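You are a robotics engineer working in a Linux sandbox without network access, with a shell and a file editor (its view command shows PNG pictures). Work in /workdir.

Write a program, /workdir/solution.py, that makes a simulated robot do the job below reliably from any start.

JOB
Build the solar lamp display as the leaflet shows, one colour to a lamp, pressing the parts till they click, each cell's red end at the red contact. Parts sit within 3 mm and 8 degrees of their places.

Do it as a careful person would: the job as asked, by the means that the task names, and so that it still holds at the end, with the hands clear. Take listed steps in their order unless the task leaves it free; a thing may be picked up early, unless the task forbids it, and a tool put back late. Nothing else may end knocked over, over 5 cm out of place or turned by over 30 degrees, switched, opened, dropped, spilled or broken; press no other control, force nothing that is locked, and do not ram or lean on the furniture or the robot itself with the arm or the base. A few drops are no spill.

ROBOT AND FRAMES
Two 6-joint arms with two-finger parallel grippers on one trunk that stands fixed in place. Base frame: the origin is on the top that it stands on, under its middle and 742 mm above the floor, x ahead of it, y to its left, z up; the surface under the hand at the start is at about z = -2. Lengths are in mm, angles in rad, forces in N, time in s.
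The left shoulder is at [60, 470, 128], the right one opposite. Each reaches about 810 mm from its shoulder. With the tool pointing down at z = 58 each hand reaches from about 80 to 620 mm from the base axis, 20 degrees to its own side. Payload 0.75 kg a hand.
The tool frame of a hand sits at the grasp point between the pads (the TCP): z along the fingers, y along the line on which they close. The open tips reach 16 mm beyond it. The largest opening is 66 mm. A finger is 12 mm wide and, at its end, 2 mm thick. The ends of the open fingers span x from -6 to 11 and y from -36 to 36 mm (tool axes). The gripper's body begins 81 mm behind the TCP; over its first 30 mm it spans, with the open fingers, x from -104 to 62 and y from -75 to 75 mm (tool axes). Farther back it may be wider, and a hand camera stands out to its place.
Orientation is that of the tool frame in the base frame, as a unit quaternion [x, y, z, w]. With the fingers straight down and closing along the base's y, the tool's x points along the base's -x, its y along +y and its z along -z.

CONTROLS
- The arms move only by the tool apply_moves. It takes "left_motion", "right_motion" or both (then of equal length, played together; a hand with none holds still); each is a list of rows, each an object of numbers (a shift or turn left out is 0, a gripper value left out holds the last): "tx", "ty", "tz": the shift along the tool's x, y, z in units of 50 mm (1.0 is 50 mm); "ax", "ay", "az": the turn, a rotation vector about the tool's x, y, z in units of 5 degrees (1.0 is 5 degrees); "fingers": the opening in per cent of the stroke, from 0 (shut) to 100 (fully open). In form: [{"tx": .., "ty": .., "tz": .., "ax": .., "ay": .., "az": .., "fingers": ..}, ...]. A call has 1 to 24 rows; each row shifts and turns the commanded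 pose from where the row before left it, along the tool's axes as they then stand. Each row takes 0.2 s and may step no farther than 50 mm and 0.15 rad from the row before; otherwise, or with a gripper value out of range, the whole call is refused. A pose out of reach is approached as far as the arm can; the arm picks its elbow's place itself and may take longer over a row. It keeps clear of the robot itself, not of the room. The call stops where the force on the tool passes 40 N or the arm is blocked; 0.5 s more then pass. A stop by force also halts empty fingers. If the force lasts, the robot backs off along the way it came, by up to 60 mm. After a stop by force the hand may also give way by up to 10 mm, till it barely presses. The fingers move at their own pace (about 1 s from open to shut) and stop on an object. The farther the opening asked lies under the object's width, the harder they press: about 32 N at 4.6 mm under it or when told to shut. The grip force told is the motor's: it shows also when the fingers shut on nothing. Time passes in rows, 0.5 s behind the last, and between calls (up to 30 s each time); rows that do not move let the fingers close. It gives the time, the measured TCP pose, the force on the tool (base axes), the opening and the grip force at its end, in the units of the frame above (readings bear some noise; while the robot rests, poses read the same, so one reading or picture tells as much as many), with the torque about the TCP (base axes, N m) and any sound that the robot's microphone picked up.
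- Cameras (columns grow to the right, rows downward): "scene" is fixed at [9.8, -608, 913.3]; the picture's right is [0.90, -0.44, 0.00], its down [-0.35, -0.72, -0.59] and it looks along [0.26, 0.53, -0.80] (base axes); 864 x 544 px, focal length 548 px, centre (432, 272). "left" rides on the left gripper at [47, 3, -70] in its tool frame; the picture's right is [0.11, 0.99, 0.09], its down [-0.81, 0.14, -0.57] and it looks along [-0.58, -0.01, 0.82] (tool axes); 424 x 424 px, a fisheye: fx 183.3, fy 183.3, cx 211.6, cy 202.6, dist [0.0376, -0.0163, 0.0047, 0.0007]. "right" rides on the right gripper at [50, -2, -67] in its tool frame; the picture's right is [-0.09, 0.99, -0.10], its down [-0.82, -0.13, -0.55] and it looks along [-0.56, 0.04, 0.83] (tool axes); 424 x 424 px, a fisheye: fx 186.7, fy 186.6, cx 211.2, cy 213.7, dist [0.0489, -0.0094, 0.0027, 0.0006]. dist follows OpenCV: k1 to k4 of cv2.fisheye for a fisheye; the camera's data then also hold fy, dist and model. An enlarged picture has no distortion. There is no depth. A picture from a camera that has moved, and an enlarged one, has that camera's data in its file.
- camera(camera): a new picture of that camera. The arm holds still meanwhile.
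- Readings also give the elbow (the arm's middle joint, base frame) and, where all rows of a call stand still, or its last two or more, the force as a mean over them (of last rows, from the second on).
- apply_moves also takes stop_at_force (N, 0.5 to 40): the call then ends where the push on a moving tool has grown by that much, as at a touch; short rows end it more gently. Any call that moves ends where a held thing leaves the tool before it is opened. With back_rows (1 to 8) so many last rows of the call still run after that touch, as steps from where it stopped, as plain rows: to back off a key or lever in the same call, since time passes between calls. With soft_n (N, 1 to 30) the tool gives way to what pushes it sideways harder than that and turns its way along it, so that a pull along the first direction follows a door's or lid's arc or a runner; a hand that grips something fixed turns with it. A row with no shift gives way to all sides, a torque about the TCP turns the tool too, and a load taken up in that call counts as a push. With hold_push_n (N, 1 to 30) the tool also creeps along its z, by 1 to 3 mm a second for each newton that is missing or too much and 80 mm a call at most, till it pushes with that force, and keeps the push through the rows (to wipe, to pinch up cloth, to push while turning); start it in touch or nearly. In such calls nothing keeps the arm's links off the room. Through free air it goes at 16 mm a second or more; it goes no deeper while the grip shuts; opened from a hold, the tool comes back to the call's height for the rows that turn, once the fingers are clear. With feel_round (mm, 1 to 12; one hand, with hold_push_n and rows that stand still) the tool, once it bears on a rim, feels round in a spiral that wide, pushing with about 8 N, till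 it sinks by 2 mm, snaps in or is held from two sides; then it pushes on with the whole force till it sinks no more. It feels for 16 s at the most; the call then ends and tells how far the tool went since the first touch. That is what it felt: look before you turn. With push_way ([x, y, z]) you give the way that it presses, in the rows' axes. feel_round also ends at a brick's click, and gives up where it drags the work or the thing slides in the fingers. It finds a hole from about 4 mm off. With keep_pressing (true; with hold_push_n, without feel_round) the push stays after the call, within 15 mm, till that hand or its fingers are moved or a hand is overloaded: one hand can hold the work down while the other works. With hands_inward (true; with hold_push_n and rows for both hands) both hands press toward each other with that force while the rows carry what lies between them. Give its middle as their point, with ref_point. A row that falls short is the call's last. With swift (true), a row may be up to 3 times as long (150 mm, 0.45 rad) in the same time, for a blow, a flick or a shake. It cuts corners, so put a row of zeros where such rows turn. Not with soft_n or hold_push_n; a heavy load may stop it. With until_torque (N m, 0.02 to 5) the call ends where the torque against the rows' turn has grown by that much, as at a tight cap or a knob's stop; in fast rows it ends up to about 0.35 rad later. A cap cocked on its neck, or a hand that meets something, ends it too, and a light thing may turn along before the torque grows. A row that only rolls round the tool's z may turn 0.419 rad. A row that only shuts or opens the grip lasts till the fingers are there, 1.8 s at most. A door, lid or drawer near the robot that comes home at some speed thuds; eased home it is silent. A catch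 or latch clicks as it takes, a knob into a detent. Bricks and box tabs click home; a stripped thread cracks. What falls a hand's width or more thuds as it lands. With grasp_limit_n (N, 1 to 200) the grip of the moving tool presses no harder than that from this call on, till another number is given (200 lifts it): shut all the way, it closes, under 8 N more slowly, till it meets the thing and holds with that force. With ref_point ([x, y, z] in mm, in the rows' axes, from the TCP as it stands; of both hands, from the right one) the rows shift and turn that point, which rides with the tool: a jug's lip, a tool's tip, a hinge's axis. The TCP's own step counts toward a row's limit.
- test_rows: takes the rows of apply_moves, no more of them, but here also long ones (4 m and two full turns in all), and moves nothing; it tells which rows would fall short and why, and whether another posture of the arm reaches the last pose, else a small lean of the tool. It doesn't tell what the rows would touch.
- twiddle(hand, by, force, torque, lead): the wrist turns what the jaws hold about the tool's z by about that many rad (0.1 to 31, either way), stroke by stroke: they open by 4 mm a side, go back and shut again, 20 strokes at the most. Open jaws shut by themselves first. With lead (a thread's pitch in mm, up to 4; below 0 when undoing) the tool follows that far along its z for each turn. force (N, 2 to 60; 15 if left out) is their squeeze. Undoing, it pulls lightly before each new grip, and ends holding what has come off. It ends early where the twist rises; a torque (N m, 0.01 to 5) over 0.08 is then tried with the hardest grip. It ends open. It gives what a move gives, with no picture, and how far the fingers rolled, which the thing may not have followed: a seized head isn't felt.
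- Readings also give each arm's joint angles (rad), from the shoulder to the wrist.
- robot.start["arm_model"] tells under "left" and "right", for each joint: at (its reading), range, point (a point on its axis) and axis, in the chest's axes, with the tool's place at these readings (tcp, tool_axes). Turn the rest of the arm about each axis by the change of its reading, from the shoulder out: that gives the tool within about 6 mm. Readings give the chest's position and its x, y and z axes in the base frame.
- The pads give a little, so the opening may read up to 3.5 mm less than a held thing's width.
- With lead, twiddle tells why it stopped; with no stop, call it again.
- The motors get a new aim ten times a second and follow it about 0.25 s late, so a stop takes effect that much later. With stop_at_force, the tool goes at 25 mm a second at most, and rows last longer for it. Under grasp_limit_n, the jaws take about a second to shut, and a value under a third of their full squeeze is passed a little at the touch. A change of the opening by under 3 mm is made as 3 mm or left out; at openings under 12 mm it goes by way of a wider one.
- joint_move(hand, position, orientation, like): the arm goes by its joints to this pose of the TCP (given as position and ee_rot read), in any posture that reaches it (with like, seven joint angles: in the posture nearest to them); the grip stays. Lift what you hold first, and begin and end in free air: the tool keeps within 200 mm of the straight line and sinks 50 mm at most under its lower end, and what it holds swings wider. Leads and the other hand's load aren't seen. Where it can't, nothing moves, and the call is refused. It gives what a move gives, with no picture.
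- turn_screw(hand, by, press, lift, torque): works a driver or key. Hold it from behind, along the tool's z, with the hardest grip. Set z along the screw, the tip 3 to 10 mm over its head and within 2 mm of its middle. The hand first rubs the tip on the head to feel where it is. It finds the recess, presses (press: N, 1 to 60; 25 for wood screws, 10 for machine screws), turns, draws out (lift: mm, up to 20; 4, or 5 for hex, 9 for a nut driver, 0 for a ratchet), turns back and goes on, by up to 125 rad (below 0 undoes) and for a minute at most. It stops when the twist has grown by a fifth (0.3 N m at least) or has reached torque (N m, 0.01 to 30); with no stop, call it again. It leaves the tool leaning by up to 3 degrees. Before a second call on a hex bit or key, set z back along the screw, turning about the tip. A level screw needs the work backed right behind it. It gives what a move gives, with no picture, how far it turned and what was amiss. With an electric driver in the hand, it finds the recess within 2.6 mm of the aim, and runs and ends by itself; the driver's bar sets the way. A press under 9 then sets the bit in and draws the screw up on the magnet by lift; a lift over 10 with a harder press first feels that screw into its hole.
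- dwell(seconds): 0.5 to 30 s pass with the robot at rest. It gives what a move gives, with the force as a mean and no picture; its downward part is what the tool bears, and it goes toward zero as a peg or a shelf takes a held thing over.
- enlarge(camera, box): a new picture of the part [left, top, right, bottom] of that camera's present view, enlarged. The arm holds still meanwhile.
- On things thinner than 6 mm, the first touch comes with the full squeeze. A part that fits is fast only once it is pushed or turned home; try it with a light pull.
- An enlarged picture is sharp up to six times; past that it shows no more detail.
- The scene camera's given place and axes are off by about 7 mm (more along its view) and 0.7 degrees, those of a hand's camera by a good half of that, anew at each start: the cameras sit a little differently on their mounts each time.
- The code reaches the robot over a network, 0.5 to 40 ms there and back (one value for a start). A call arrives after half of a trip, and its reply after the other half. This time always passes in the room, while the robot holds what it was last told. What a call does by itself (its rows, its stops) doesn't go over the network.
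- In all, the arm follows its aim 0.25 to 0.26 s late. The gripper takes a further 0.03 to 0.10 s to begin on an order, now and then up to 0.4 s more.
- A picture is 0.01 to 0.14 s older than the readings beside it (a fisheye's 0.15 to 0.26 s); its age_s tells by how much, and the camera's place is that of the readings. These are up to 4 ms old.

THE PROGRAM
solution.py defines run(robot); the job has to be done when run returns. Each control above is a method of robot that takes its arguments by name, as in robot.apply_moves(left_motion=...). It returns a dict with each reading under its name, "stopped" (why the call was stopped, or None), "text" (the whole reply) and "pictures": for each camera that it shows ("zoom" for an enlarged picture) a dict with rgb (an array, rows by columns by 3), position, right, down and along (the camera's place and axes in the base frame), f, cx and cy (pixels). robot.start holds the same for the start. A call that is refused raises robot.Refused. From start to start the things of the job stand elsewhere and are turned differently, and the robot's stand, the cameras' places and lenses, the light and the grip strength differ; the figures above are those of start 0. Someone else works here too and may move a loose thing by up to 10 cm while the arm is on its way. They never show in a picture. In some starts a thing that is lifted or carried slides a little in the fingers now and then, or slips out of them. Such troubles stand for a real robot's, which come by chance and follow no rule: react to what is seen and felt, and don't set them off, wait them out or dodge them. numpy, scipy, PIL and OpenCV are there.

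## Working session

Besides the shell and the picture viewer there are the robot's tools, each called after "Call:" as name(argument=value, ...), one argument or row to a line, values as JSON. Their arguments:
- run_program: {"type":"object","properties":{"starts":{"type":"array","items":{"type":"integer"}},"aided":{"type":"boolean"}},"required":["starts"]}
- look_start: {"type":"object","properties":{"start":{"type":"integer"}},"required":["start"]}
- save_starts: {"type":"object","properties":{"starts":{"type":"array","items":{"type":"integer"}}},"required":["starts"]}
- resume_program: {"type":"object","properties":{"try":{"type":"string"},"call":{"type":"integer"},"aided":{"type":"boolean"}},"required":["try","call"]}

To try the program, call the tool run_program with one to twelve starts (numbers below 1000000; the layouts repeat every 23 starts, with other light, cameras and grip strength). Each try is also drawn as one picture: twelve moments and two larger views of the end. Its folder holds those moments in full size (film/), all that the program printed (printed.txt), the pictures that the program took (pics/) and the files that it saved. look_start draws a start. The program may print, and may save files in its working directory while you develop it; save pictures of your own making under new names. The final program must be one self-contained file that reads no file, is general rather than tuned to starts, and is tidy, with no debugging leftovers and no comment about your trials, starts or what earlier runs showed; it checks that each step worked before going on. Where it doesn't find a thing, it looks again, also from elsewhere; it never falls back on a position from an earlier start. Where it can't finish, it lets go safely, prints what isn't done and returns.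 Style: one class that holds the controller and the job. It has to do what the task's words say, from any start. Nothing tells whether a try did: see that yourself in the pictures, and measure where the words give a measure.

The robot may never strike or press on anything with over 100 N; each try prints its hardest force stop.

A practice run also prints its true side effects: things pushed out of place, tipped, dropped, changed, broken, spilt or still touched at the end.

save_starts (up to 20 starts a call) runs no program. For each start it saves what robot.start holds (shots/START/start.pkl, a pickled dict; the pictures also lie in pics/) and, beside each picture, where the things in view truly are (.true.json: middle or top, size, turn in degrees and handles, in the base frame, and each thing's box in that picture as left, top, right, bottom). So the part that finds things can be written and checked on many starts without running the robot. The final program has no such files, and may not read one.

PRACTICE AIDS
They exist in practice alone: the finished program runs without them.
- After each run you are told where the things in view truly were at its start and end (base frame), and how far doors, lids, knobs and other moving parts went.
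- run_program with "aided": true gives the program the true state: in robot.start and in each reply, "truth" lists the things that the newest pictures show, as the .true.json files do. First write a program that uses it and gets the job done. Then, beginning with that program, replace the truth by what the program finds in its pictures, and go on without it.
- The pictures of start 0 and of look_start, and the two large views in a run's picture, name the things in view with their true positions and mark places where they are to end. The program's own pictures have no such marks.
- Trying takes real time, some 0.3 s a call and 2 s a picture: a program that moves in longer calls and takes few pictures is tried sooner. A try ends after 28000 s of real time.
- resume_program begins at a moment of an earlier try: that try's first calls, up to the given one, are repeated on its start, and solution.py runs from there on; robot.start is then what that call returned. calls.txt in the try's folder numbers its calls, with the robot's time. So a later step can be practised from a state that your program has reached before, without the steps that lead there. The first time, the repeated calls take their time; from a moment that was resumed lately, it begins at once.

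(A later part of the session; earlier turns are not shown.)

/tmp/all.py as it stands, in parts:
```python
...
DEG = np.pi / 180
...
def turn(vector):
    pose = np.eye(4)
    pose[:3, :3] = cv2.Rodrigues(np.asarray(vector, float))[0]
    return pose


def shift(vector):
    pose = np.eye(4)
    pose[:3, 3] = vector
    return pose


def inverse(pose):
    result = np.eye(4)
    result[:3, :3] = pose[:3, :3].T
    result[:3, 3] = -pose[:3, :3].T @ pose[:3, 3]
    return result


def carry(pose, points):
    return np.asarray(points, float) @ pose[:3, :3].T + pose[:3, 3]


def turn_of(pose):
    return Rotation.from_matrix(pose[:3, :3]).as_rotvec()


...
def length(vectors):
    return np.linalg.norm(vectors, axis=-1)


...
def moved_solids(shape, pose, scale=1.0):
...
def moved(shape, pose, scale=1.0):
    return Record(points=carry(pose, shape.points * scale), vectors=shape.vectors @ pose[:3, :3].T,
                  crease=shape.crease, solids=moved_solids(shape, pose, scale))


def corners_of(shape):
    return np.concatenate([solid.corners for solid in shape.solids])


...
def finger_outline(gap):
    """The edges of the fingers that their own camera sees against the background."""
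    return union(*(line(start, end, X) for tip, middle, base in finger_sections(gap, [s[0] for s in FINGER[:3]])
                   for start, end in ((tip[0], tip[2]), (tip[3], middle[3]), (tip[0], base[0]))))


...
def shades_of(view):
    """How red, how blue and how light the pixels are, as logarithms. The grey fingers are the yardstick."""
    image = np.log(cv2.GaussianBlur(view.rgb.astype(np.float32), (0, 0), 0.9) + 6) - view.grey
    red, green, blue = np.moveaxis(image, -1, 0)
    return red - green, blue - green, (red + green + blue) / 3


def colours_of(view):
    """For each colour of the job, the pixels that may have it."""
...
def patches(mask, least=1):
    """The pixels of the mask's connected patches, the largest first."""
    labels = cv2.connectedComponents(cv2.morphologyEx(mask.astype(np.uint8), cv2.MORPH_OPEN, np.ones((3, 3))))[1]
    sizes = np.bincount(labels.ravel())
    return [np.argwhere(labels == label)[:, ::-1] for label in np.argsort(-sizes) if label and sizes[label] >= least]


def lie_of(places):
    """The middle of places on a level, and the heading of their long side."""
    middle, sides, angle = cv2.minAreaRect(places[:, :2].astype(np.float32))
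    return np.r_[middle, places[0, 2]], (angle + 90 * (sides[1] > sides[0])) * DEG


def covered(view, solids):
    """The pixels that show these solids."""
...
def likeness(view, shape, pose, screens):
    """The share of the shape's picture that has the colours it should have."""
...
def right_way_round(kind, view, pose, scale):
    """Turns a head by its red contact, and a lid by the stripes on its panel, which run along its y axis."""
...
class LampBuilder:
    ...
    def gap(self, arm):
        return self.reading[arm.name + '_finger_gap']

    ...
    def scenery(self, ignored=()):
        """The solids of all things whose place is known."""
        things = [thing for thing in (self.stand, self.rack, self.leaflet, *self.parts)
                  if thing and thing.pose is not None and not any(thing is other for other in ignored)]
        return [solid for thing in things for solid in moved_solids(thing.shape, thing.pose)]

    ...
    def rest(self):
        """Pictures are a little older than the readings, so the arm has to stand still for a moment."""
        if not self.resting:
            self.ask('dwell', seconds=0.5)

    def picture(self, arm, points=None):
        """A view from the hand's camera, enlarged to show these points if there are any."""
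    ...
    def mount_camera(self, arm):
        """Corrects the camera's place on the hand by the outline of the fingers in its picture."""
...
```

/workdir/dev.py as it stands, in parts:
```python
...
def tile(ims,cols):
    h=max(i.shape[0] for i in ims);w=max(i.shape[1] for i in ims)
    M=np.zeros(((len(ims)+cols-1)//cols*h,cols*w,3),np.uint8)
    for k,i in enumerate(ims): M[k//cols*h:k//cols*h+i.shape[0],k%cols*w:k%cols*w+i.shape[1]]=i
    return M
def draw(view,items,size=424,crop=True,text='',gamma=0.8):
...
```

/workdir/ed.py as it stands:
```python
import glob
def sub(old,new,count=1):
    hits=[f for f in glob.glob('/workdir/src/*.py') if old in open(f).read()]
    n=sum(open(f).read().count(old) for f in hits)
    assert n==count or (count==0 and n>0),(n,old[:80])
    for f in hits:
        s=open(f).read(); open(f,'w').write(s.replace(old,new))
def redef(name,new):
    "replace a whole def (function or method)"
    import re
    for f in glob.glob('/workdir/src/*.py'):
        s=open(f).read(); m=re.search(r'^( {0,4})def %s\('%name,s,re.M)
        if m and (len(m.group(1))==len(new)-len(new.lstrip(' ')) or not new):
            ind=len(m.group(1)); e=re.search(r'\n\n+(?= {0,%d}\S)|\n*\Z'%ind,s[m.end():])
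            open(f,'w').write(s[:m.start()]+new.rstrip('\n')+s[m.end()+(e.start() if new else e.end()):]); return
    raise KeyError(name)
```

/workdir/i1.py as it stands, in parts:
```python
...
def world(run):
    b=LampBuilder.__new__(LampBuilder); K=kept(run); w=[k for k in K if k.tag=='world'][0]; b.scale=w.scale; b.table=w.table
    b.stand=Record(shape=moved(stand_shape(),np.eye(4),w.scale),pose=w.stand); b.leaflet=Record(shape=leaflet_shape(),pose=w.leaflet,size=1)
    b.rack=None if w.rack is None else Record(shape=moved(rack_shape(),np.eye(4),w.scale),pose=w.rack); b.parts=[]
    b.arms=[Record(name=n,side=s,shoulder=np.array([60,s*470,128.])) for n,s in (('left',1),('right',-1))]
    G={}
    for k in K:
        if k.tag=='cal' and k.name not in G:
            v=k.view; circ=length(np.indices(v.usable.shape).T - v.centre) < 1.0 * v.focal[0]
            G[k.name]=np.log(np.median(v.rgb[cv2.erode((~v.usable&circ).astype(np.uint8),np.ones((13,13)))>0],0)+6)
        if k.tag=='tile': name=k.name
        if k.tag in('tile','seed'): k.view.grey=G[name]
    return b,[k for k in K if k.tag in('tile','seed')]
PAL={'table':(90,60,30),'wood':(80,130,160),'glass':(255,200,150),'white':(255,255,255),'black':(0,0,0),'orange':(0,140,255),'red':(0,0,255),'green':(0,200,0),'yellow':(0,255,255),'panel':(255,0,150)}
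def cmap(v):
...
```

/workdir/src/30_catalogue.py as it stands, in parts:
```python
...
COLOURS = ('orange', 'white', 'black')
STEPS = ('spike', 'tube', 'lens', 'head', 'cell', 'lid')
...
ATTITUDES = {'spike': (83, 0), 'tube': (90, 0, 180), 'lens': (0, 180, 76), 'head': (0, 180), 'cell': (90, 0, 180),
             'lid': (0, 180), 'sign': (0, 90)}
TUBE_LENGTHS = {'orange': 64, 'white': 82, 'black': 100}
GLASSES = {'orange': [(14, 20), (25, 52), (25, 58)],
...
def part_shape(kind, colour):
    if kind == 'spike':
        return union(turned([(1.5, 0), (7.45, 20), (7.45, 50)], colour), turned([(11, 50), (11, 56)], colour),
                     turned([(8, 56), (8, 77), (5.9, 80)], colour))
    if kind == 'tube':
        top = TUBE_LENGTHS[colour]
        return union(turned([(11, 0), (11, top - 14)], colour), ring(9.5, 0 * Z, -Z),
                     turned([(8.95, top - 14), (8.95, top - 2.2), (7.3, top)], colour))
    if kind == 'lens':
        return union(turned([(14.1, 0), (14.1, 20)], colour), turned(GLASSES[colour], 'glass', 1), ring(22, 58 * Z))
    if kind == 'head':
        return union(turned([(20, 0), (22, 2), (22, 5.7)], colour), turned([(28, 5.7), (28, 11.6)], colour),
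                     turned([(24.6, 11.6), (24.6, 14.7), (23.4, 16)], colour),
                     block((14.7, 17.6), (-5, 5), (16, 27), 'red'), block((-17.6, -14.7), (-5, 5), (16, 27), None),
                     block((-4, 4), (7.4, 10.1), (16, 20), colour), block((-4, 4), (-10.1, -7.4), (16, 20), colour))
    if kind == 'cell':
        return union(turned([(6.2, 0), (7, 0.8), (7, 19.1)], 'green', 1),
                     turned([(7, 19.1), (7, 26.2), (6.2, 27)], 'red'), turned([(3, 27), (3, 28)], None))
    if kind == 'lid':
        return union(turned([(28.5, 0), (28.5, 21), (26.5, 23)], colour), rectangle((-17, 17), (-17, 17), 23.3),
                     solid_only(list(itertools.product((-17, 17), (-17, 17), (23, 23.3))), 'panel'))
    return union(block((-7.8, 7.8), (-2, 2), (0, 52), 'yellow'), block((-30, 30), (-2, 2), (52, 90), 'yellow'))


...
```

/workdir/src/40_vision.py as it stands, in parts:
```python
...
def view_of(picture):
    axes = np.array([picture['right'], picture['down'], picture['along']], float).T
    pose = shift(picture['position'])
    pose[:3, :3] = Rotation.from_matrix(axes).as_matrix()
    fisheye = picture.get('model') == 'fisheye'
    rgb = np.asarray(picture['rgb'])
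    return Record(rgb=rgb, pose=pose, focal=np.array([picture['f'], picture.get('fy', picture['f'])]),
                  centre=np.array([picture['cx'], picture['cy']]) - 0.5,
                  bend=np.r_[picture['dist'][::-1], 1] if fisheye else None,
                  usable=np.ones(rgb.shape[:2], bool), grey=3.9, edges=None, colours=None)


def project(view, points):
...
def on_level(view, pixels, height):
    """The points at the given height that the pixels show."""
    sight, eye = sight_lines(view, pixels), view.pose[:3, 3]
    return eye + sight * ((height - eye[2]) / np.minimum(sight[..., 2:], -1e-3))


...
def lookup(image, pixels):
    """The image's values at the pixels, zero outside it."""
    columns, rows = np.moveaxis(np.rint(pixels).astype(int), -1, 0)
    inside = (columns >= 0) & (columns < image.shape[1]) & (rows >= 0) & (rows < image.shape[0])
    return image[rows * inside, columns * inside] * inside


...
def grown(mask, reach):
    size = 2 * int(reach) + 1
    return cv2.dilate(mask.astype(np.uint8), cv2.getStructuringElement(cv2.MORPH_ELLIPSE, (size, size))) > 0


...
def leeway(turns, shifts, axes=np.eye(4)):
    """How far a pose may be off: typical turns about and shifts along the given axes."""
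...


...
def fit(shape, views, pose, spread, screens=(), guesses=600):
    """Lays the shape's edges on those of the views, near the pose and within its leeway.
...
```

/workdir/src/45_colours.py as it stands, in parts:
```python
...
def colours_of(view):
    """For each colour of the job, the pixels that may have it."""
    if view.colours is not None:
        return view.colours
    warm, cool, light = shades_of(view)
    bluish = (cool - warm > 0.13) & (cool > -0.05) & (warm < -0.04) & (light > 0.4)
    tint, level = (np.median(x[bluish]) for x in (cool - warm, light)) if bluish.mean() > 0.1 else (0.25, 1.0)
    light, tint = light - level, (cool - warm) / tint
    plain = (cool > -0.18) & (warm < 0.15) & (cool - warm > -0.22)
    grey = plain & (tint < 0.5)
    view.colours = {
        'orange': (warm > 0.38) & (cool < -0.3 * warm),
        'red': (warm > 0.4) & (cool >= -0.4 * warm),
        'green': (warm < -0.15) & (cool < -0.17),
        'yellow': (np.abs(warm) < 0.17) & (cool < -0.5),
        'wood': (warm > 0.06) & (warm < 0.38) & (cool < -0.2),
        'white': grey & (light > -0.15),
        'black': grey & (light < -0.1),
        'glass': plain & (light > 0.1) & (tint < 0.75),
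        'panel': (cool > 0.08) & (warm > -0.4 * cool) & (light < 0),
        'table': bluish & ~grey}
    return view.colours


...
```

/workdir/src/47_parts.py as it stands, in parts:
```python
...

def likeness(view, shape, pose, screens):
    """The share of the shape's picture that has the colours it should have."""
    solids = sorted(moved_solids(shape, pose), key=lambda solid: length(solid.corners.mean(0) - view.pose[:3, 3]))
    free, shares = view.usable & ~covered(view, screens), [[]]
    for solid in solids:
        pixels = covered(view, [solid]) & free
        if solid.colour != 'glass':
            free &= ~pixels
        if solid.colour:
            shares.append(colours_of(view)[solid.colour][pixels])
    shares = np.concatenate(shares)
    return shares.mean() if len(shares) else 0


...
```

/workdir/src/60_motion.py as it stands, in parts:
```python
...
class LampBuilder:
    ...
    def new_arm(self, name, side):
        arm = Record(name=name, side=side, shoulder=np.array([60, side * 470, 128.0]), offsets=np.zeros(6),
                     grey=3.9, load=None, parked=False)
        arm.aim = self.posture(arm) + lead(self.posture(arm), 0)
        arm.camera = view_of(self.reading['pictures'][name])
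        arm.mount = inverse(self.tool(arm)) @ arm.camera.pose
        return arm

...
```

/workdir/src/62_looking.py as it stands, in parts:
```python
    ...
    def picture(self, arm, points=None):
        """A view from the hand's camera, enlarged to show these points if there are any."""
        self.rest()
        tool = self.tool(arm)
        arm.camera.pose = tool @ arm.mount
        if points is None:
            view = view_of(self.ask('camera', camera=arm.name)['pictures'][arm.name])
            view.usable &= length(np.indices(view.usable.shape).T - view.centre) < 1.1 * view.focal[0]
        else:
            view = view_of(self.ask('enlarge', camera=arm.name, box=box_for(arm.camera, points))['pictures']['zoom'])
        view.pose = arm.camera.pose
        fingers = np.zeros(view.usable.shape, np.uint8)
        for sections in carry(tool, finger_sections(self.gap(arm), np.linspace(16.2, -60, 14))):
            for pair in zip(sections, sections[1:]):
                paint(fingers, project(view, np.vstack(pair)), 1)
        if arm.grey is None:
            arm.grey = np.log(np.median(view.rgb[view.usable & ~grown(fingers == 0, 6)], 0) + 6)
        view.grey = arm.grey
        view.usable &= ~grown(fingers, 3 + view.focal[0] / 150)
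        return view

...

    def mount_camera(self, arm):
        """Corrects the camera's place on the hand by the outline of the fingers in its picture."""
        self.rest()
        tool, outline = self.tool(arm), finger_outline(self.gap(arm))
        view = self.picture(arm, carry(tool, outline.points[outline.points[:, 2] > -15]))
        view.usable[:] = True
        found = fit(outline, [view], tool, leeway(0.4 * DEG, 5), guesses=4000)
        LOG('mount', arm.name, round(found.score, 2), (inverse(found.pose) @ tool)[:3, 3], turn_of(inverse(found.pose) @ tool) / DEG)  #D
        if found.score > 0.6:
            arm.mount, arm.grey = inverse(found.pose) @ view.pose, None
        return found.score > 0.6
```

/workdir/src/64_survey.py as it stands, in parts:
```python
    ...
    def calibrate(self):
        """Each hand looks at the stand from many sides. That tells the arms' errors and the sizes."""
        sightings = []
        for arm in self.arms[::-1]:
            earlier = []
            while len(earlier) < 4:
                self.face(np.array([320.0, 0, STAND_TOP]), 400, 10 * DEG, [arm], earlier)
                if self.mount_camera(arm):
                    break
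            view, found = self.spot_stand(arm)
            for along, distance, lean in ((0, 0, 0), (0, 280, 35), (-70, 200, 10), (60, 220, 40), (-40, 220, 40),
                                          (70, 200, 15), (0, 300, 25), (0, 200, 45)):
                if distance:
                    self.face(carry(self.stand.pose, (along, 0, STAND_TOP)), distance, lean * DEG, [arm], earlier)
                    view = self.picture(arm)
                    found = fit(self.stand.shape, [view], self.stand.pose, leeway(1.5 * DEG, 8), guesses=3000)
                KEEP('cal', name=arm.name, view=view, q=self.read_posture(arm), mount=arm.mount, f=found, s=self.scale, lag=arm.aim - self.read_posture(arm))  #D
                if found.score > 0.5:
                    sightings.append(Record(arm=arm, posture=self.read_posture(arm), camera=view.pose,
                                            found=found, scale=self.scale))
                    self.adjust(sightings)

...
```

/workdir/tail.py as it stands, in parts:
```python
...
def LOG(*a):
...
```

View /workdir/v/a.png

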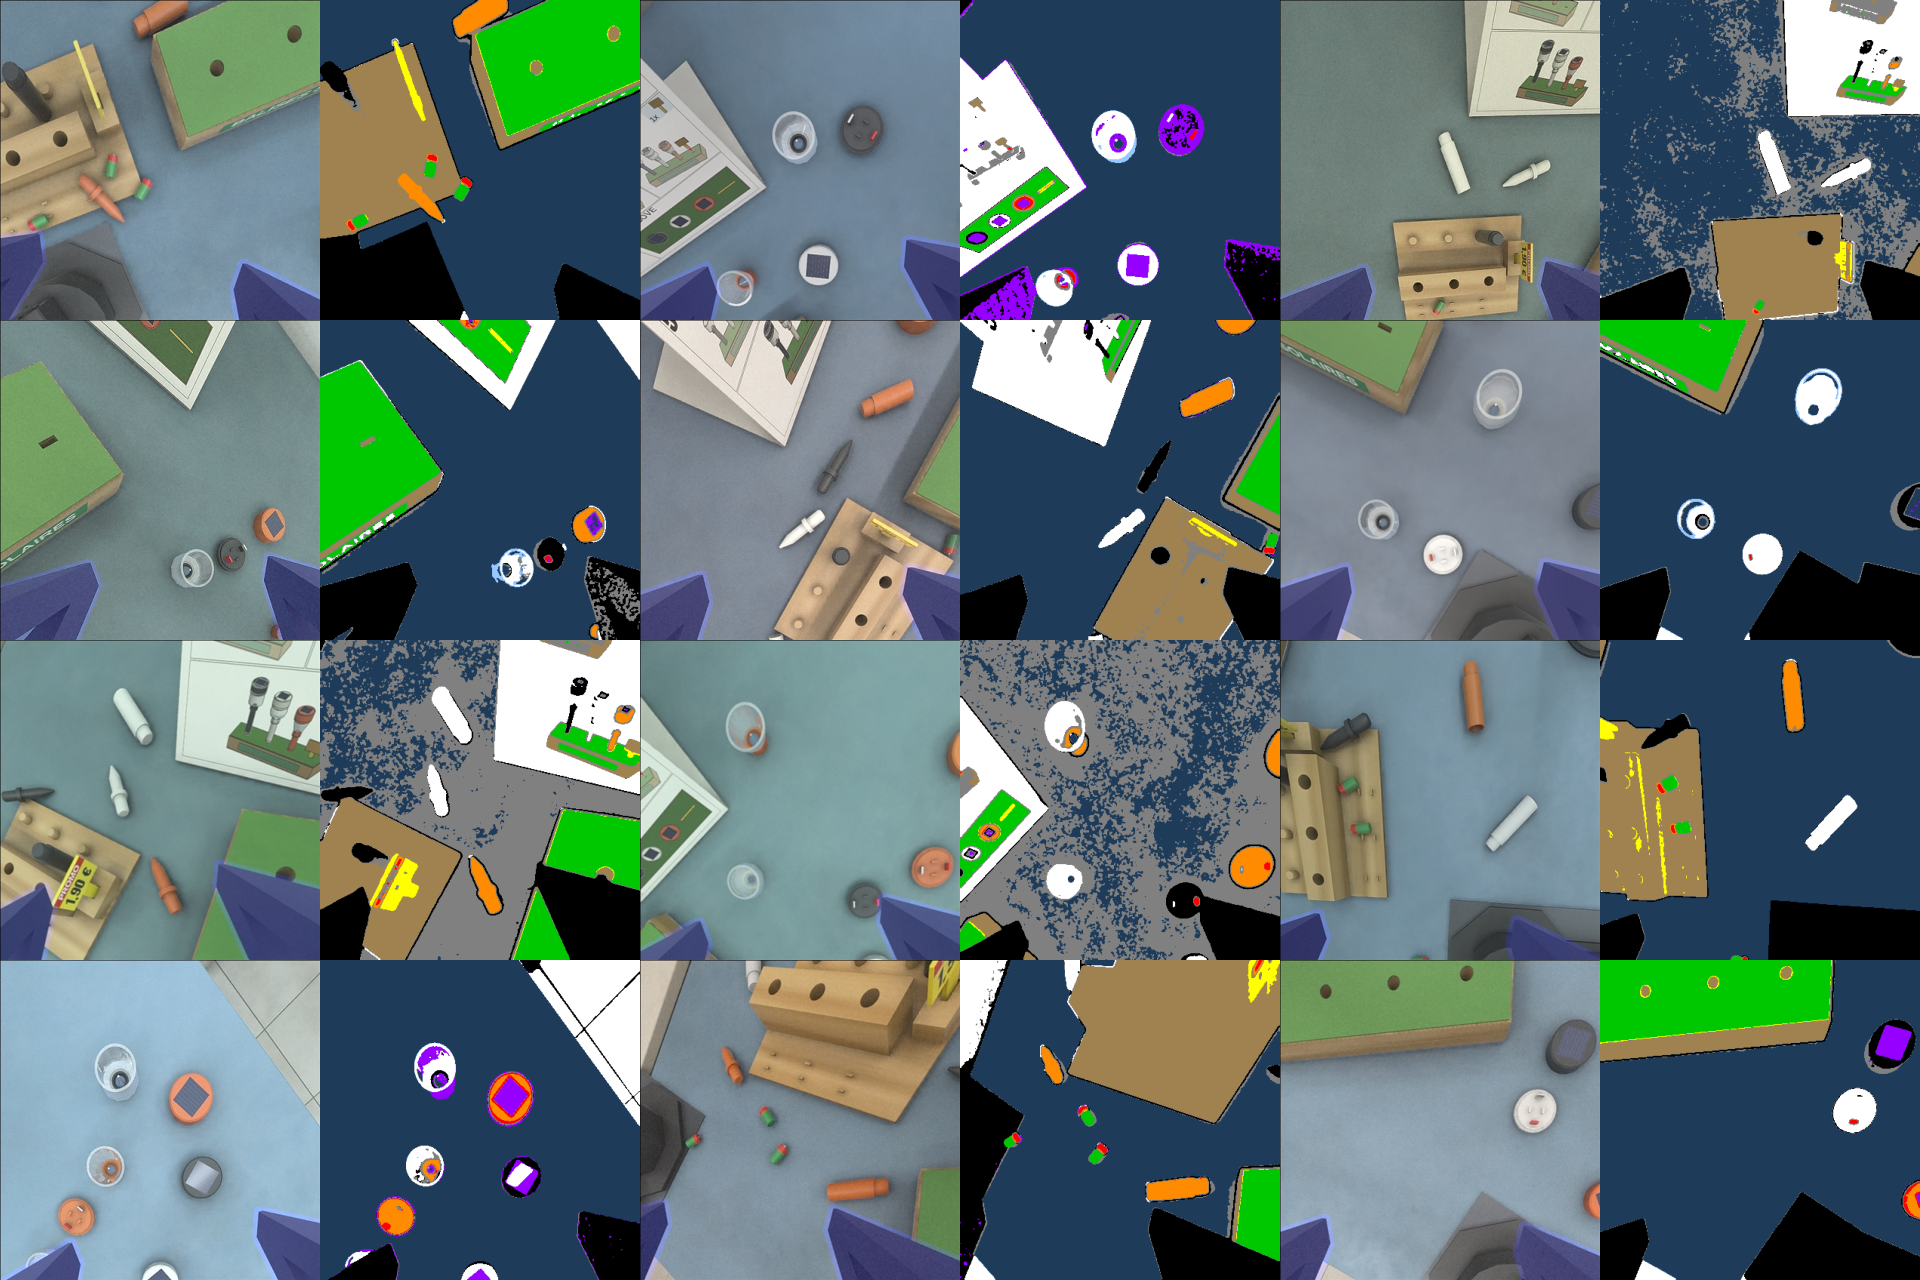

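```bash
cd /workdir && export OPENBLAS_NUM_THREADS=1 && cat > /tmp/t.py <<'EOF'
from i1 import *
for s in (0,3,5,6):
    b,K=world('015_start%d'%s); R={}
    for k in K:
        if k.tag=='tile': name=k.name
        v=k.view; S=np.stack(shades_of(v),-1); fm=cv2.erode((~v.usable).astype(np.uint8),np.ones((25,25)))>0
        bl=(S[...,1]-S[...,0]>.12)&(S[...,1]>-.15)&(S[...,2]>.4)
        if fm.sum()>500: R.setdefault((name,k.tag,'fing'),[]).append(np.median(S[fm],0))
        if bl.mean()>.1: R.setdefault((name,k.tag,'table'),[]).append(np.median(S[bl],0))
    for key in sorted(R): print(s,key,np.median(R[key],0),np.std(R[key],0))
EOF
python /tmp/t.py
```

```text
0 ('left', 'seed', 'fing') [-0.01 -0.09  0.14] [0.02 0.01 0.09]
0 ('left', 'seed', 'table') [-0.21  0.05  0.92] [0.01 0.   0.04]
0 ('left', 'tile', 'fing') [-0.02 -0.09  0.08] [0.01 0.01 0.03]
0 ('left', 'tile', 'table') [-0.21  0.05  0.94] [0.01 0.   0.05]
0 ('right', 'seed', 'fing') [ 0.06  0.07 -0.07] [0.01 0.02 0.09]
0 ('right', 'seed', 'table') [-0.12  0.19  0.79] [0.01 0.   0.06]
0 ('right', 'tile', 'fing') [ 0.06  0.07 -0.02] [0.   0.01 0.06]
0 ('right', 'tile', 'table') [-0.13  0.19  0.79] [0.01 0.   0.05]
3 ('left', 'tile', 'fing') [-0.02 -0.09 -0.01] [0.01 0.01 0.06]
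3 ('left', 'tile', 'table') [-0.16 -0.02  0.8 ] [0.   0.   0.06]
3 ('right', 'seed', 'fing') [-0.04 -0.01  0.18] [0.02 0.02 0.1 ]
3 ('right', 'seed', 'table') [-0.17  0.04  0.92] [0.   0.   0.07]
3 ('right', 'tile', 'fing') [-0.05  0.    0.17] [0.01 0.01 0.05]
3 ('right', 'tile', 'table') [-0.18  0.04  0.96] [0.   0.   0.06]
5 ('left', 'seed', 'fing') [-0.11 -0.07  0.13] [0.01 0.   0.06]
5 ('left', 'seed', 'table') [-0.27 -0.02  0.93] [0.01 0.   0.07]
5 ('left', 'tile', 'fing') [-0.11 -0.07  0.08] [0.01 0.01 0.06]
5 ('left', 'tile', 'table') [-0.27 -0.02  0.91] [0.   0.   0.03]
5 ('right', 'seed', 'fing') [-0.03 -0.09  0.13] [0.02 0.02 0.1 ]
5 ('right', 'seed', 'table') [-0.18 -0.05  0.98] [0.   0.   0.06]
5 ('right', 'tile', 'fing') [-0.03 -0.08  0.09] [0.01 0.01 0.07]
5 ('right', 'tile', 'table') [-0.18 -0.05  0.99] [0.   0.   0.06]
6 ('left', 'seed', 'fing') [-0.08 -0.03  0.08] [0.01 0.01 0.05]
6 ('left', 'seed', 'table') [-0.24  0.06  1.05] [0.01 0.   0.05]
6 ('left', 'tile', 'fing') [-0.07 -0.05 -0.07] [0.01 0.02 0.07]
6 ('left', 'tile', 'table') [-0.24  0.06  1.03] [0.   0.   0.06]
6 ('right', 'seed', 'fing') [0.02 0.04 0.05] [0.02 0.03 0.15]
6 ('right', 'seed', 'table') [-0.11  0.14  1.02] [0.01 0.   0.07]
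6 ('right', 'tile', 'fing') [0.04 0.04 0.04] [0.01 0.01 0.07]
6 ('right', 'tile', 'table') [-0.12  0.14  1.05] [0.   0.   0.05]
```

```bash
cd /workdir && export OPENBLAS_NUM_THREADS=1 && cat > /tmp/e.py <<'EOF'
from ed import *
sub('''        if arm.grey is None:
            arm.grey = np.log(np.median(view.rgb[view.usable & ~grown(fingers == 0, 6)], 0) + 6)
        view.grey = arm.grey
''','''        view.grey, view.fingers = arm.greys[points is None], view.usable & ~grown(fingers == 0, 6)
''')
sub("grey=3.9, load=None, parked=False)","greys=[3.9, 3.9], load=None, parked=False)")
sub("grey=3.9, edges=None, colours=None)","edges=None, colours=None)")
redef('mount_camera','''    def mount_camera(self, arm):
        """Corrects the camera's place on the hand, and its colour cast, by the fingers in its pictures."""
        self.rest()
        tool, outline = self.tool(arm), finger_outline(self.gap(arm))
        tips = carry(tool, outline.points[outline.points[:, 2] > -15])
        view = self.picture(arm, tips)
        view.usable[:] = True
        found = fit(outline, [view], tool, leeway(0.4 * DEG, 5), guesses=4000)
        LOG('mount', arm.name, round(found.score, 2), (inverse(found.pose) @ tool)[:3, 3], turn_of(inverse(found.pose) @ tool) / DEG)  #D
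        if found.score < 0.6:
            return False
        arm.mount = inverse(found.pose) @ view.pose
        views = [self.picture(arm, tips), self.picture(arm)]
        arm.greys = [np.log(np.median(view.rgb[view.fingers], 0) + 6) for view in views]
        return True
''')
sub("bluish = (cool - warm > 0.13) & (cool > -0.05)","bluish = (cool - warm > 0.11) & (cool > -0.12)")
sub("'yellow': (np.abs(warm) < 0.17) & (cool < -0.5),","'yellow': (warm > -0.12) & (cool < -0.35 - 2 * np.maximum(warm, 0)),")
sub("        'panel': (cool > 0.08) & (warm > -0.4 * cool) & (light < 0),\n","")
sub("(23, 23.3))), 'panel'))","(23, 23.3))), None))")
redef('sightings','''    def support(self, point):
        """The height of what a thing at this place lies on."""
        heights = [self.table]
        for thing in filter(None, (self.stand, self.rack)):
            corners = thing.shape.solids[0].corners
            if (np.abs(carry(inverse(thing.pose), point)) < corners.max(0))[:2].all():
                heights.append(self.table + corners[:, 2].max())
        return max(heights)

    def recognise(self, part, view, pixels, hues):
        """Tries the part, in each attitude that it may have, on a patch of these hues. Gives the best fit."""
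        screens, best = self.scenery([part]), Record(merit=0)
        coloured = np.vstack([solid.corners for solid in part.shape.solids if solid.colour in hues])
        anchor = (coloured.min(0) + coloured.max(0)) / 2
        for tilt in ATTITUDES[part.kind]:
            attitude = turn(tilt * DEG * Y)
            rise = carry(attitude, anchor)[2] - carry(attitude, corners_of(part.shape))[:, 2].min()
            floor = self.support(on_level(view, pixels.mean(0), self.table + rise))
            middle, angle = lie_of(on_level(view, pixels, floor + rise))
            ways = (0, 180) if tilt % 180 else SPINS.get(part.kind, (0,))
            for way in ways:
                pose = shift(middle) @ turn((angle + way * DEG) * Z) @ attitude @ shift(-anchor)
                spread = leeway(np.array([4, 4, 8] if tilt % 180 else [1, 1, 7]) * DEG, (4, 4, 2.5))
                found = fit(part.shape, [view], pose, spread, screens, 200)
                if found.score < 0.15 and not tilt % 180:
                    break
                explained = lookup(grown(covered(view, moved_solids(part.shape, found.pose)), 3), pixels).mean()
                found.pose = right_way_round(part.kind, view, found.pose, self.scale)
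                found.like, found.explained = likeness(view, part.shape, found.pose, screens), explained  #D
                found.merit = found.score * likeness(view, part.shape, found.pose, screens) * np.sqrt(explained)
                best = max(best, found, key=lambda each: each.merit)
        return best
''')
sub("TUBE_LENGTHS =","""SPINS = {'head': range(0, 180, 20), 'lid': range(0, 90, 18), 'sign': range(0, 180, 20)}
HUES = (('orange',), ('black',), ('white', 'glass'), ('green', 'red'), ('yellow',))
TUBE_LENGTHS =""")
redef('likeness','''def likeness(view, shape, pose, screens):
    """The share of the shape's picture that has the colours it should have. What is hidden counts half."""
    solids = sorted(moved_solids(shape, pose), key=lambda solid: length(solid.corners.mean(0) - view.pose[:3, 3]))
    free, shares = np.ones(view.usable.shape, bool), [[0]]
    for solid in solids:
        pixels = covered(view, [solid]) & free
        if solid.colour != 'glass':
            free &= ~pixels
        if solid.colour:
            shares.append(np.where(view.usable[pixels], colours_of(view)[solid.colour][pixels], 0.5))
    return np.concatenate(shares).mean()
''')
EOF
python /tmp/e.py
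python - <<'EOF'
s=open('/workdir/i1.py').read()
s=s.replace("""        if k.tag=='cal' and k.name not in G:
            v=k.view; circ=length(np.indices(v.usable.shape).T - v.centre) < 1.0 * v.focal[0]
            G[k.name]=np.log(np.median(v.rgb[cv2.erode((~v.usable&circ)""","""        if k.tag=='tile' and k.name not in G:
            v=k.view; circ=True
            G[k.name]=np.log(np.median(v.rgb[cv2.erode((~v.usable&circ)""").replace(",'panel':(255,0,150)","")
open('/workdir/i1.py','w').write(s)
EOF
cat > i2.py <<'EOF'
from i1 import *
run=sys.argv[1]; b,K=world(run)
P=[Record(kind=k,colour=c,shape=moved(part_shape(k,c),np.eye(4),b.scale),pose=None) for k in STEPS+('sign',) for c in (COLOURS if k not in('cell','sign') else COLOURS[:1])]
ims=[]; t0=time.time(); S=[k for k in K if k.tag=='seed'][int(sys.argv[2]):int(sys.argv[3])]
for i,k in enumerate(S):
    v=k.view; hues=[h for h in HUES if h[0]==k.colour][0]; C=colours_of(v); m=np.any([C[h] for h in hues],0)&v.usable
    ps=patches(m,150); R=[]
    if ps:
        px=min(ps,key=lambda p:length(p-project(v,k.point)).min())
        R=sorted([(b.recognise(p,v,px,hues),p) for p in P if any(s.colour in hues[:1]+('glass',)*(hues[0]=='white') for s in p.shape.solids)],key=lambda r:-r[0].merit)
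    R=[r for r in R if r[0].merit>0]
    im=draw(v,[(R[0][1].shape,R[0][0].pose)] if R else [],190,False)
    for j,(f,p) in enumerate(R[:2]): cv2.putText(im,'%s %s %.0f=%.0f %.0f %.0f'%(p.colour[0],p.kind,100*f.merit,100*f.score,100*f.like,100*f.explained),(2,12+j*172),0,.42,(0,0,255),1)
    ims.append(im); v.edges=None
print(time.time()-t0,len(S)); cv2.imwrite('v/%s.png'%sys.argv[4],tile(ims,10))
EOF
python i2.py 015_start0 0 50 a & python i2.py 015_start6 30 80 b; wait
```

```text
45.252705812454224 50
48.854822397232056 50
```

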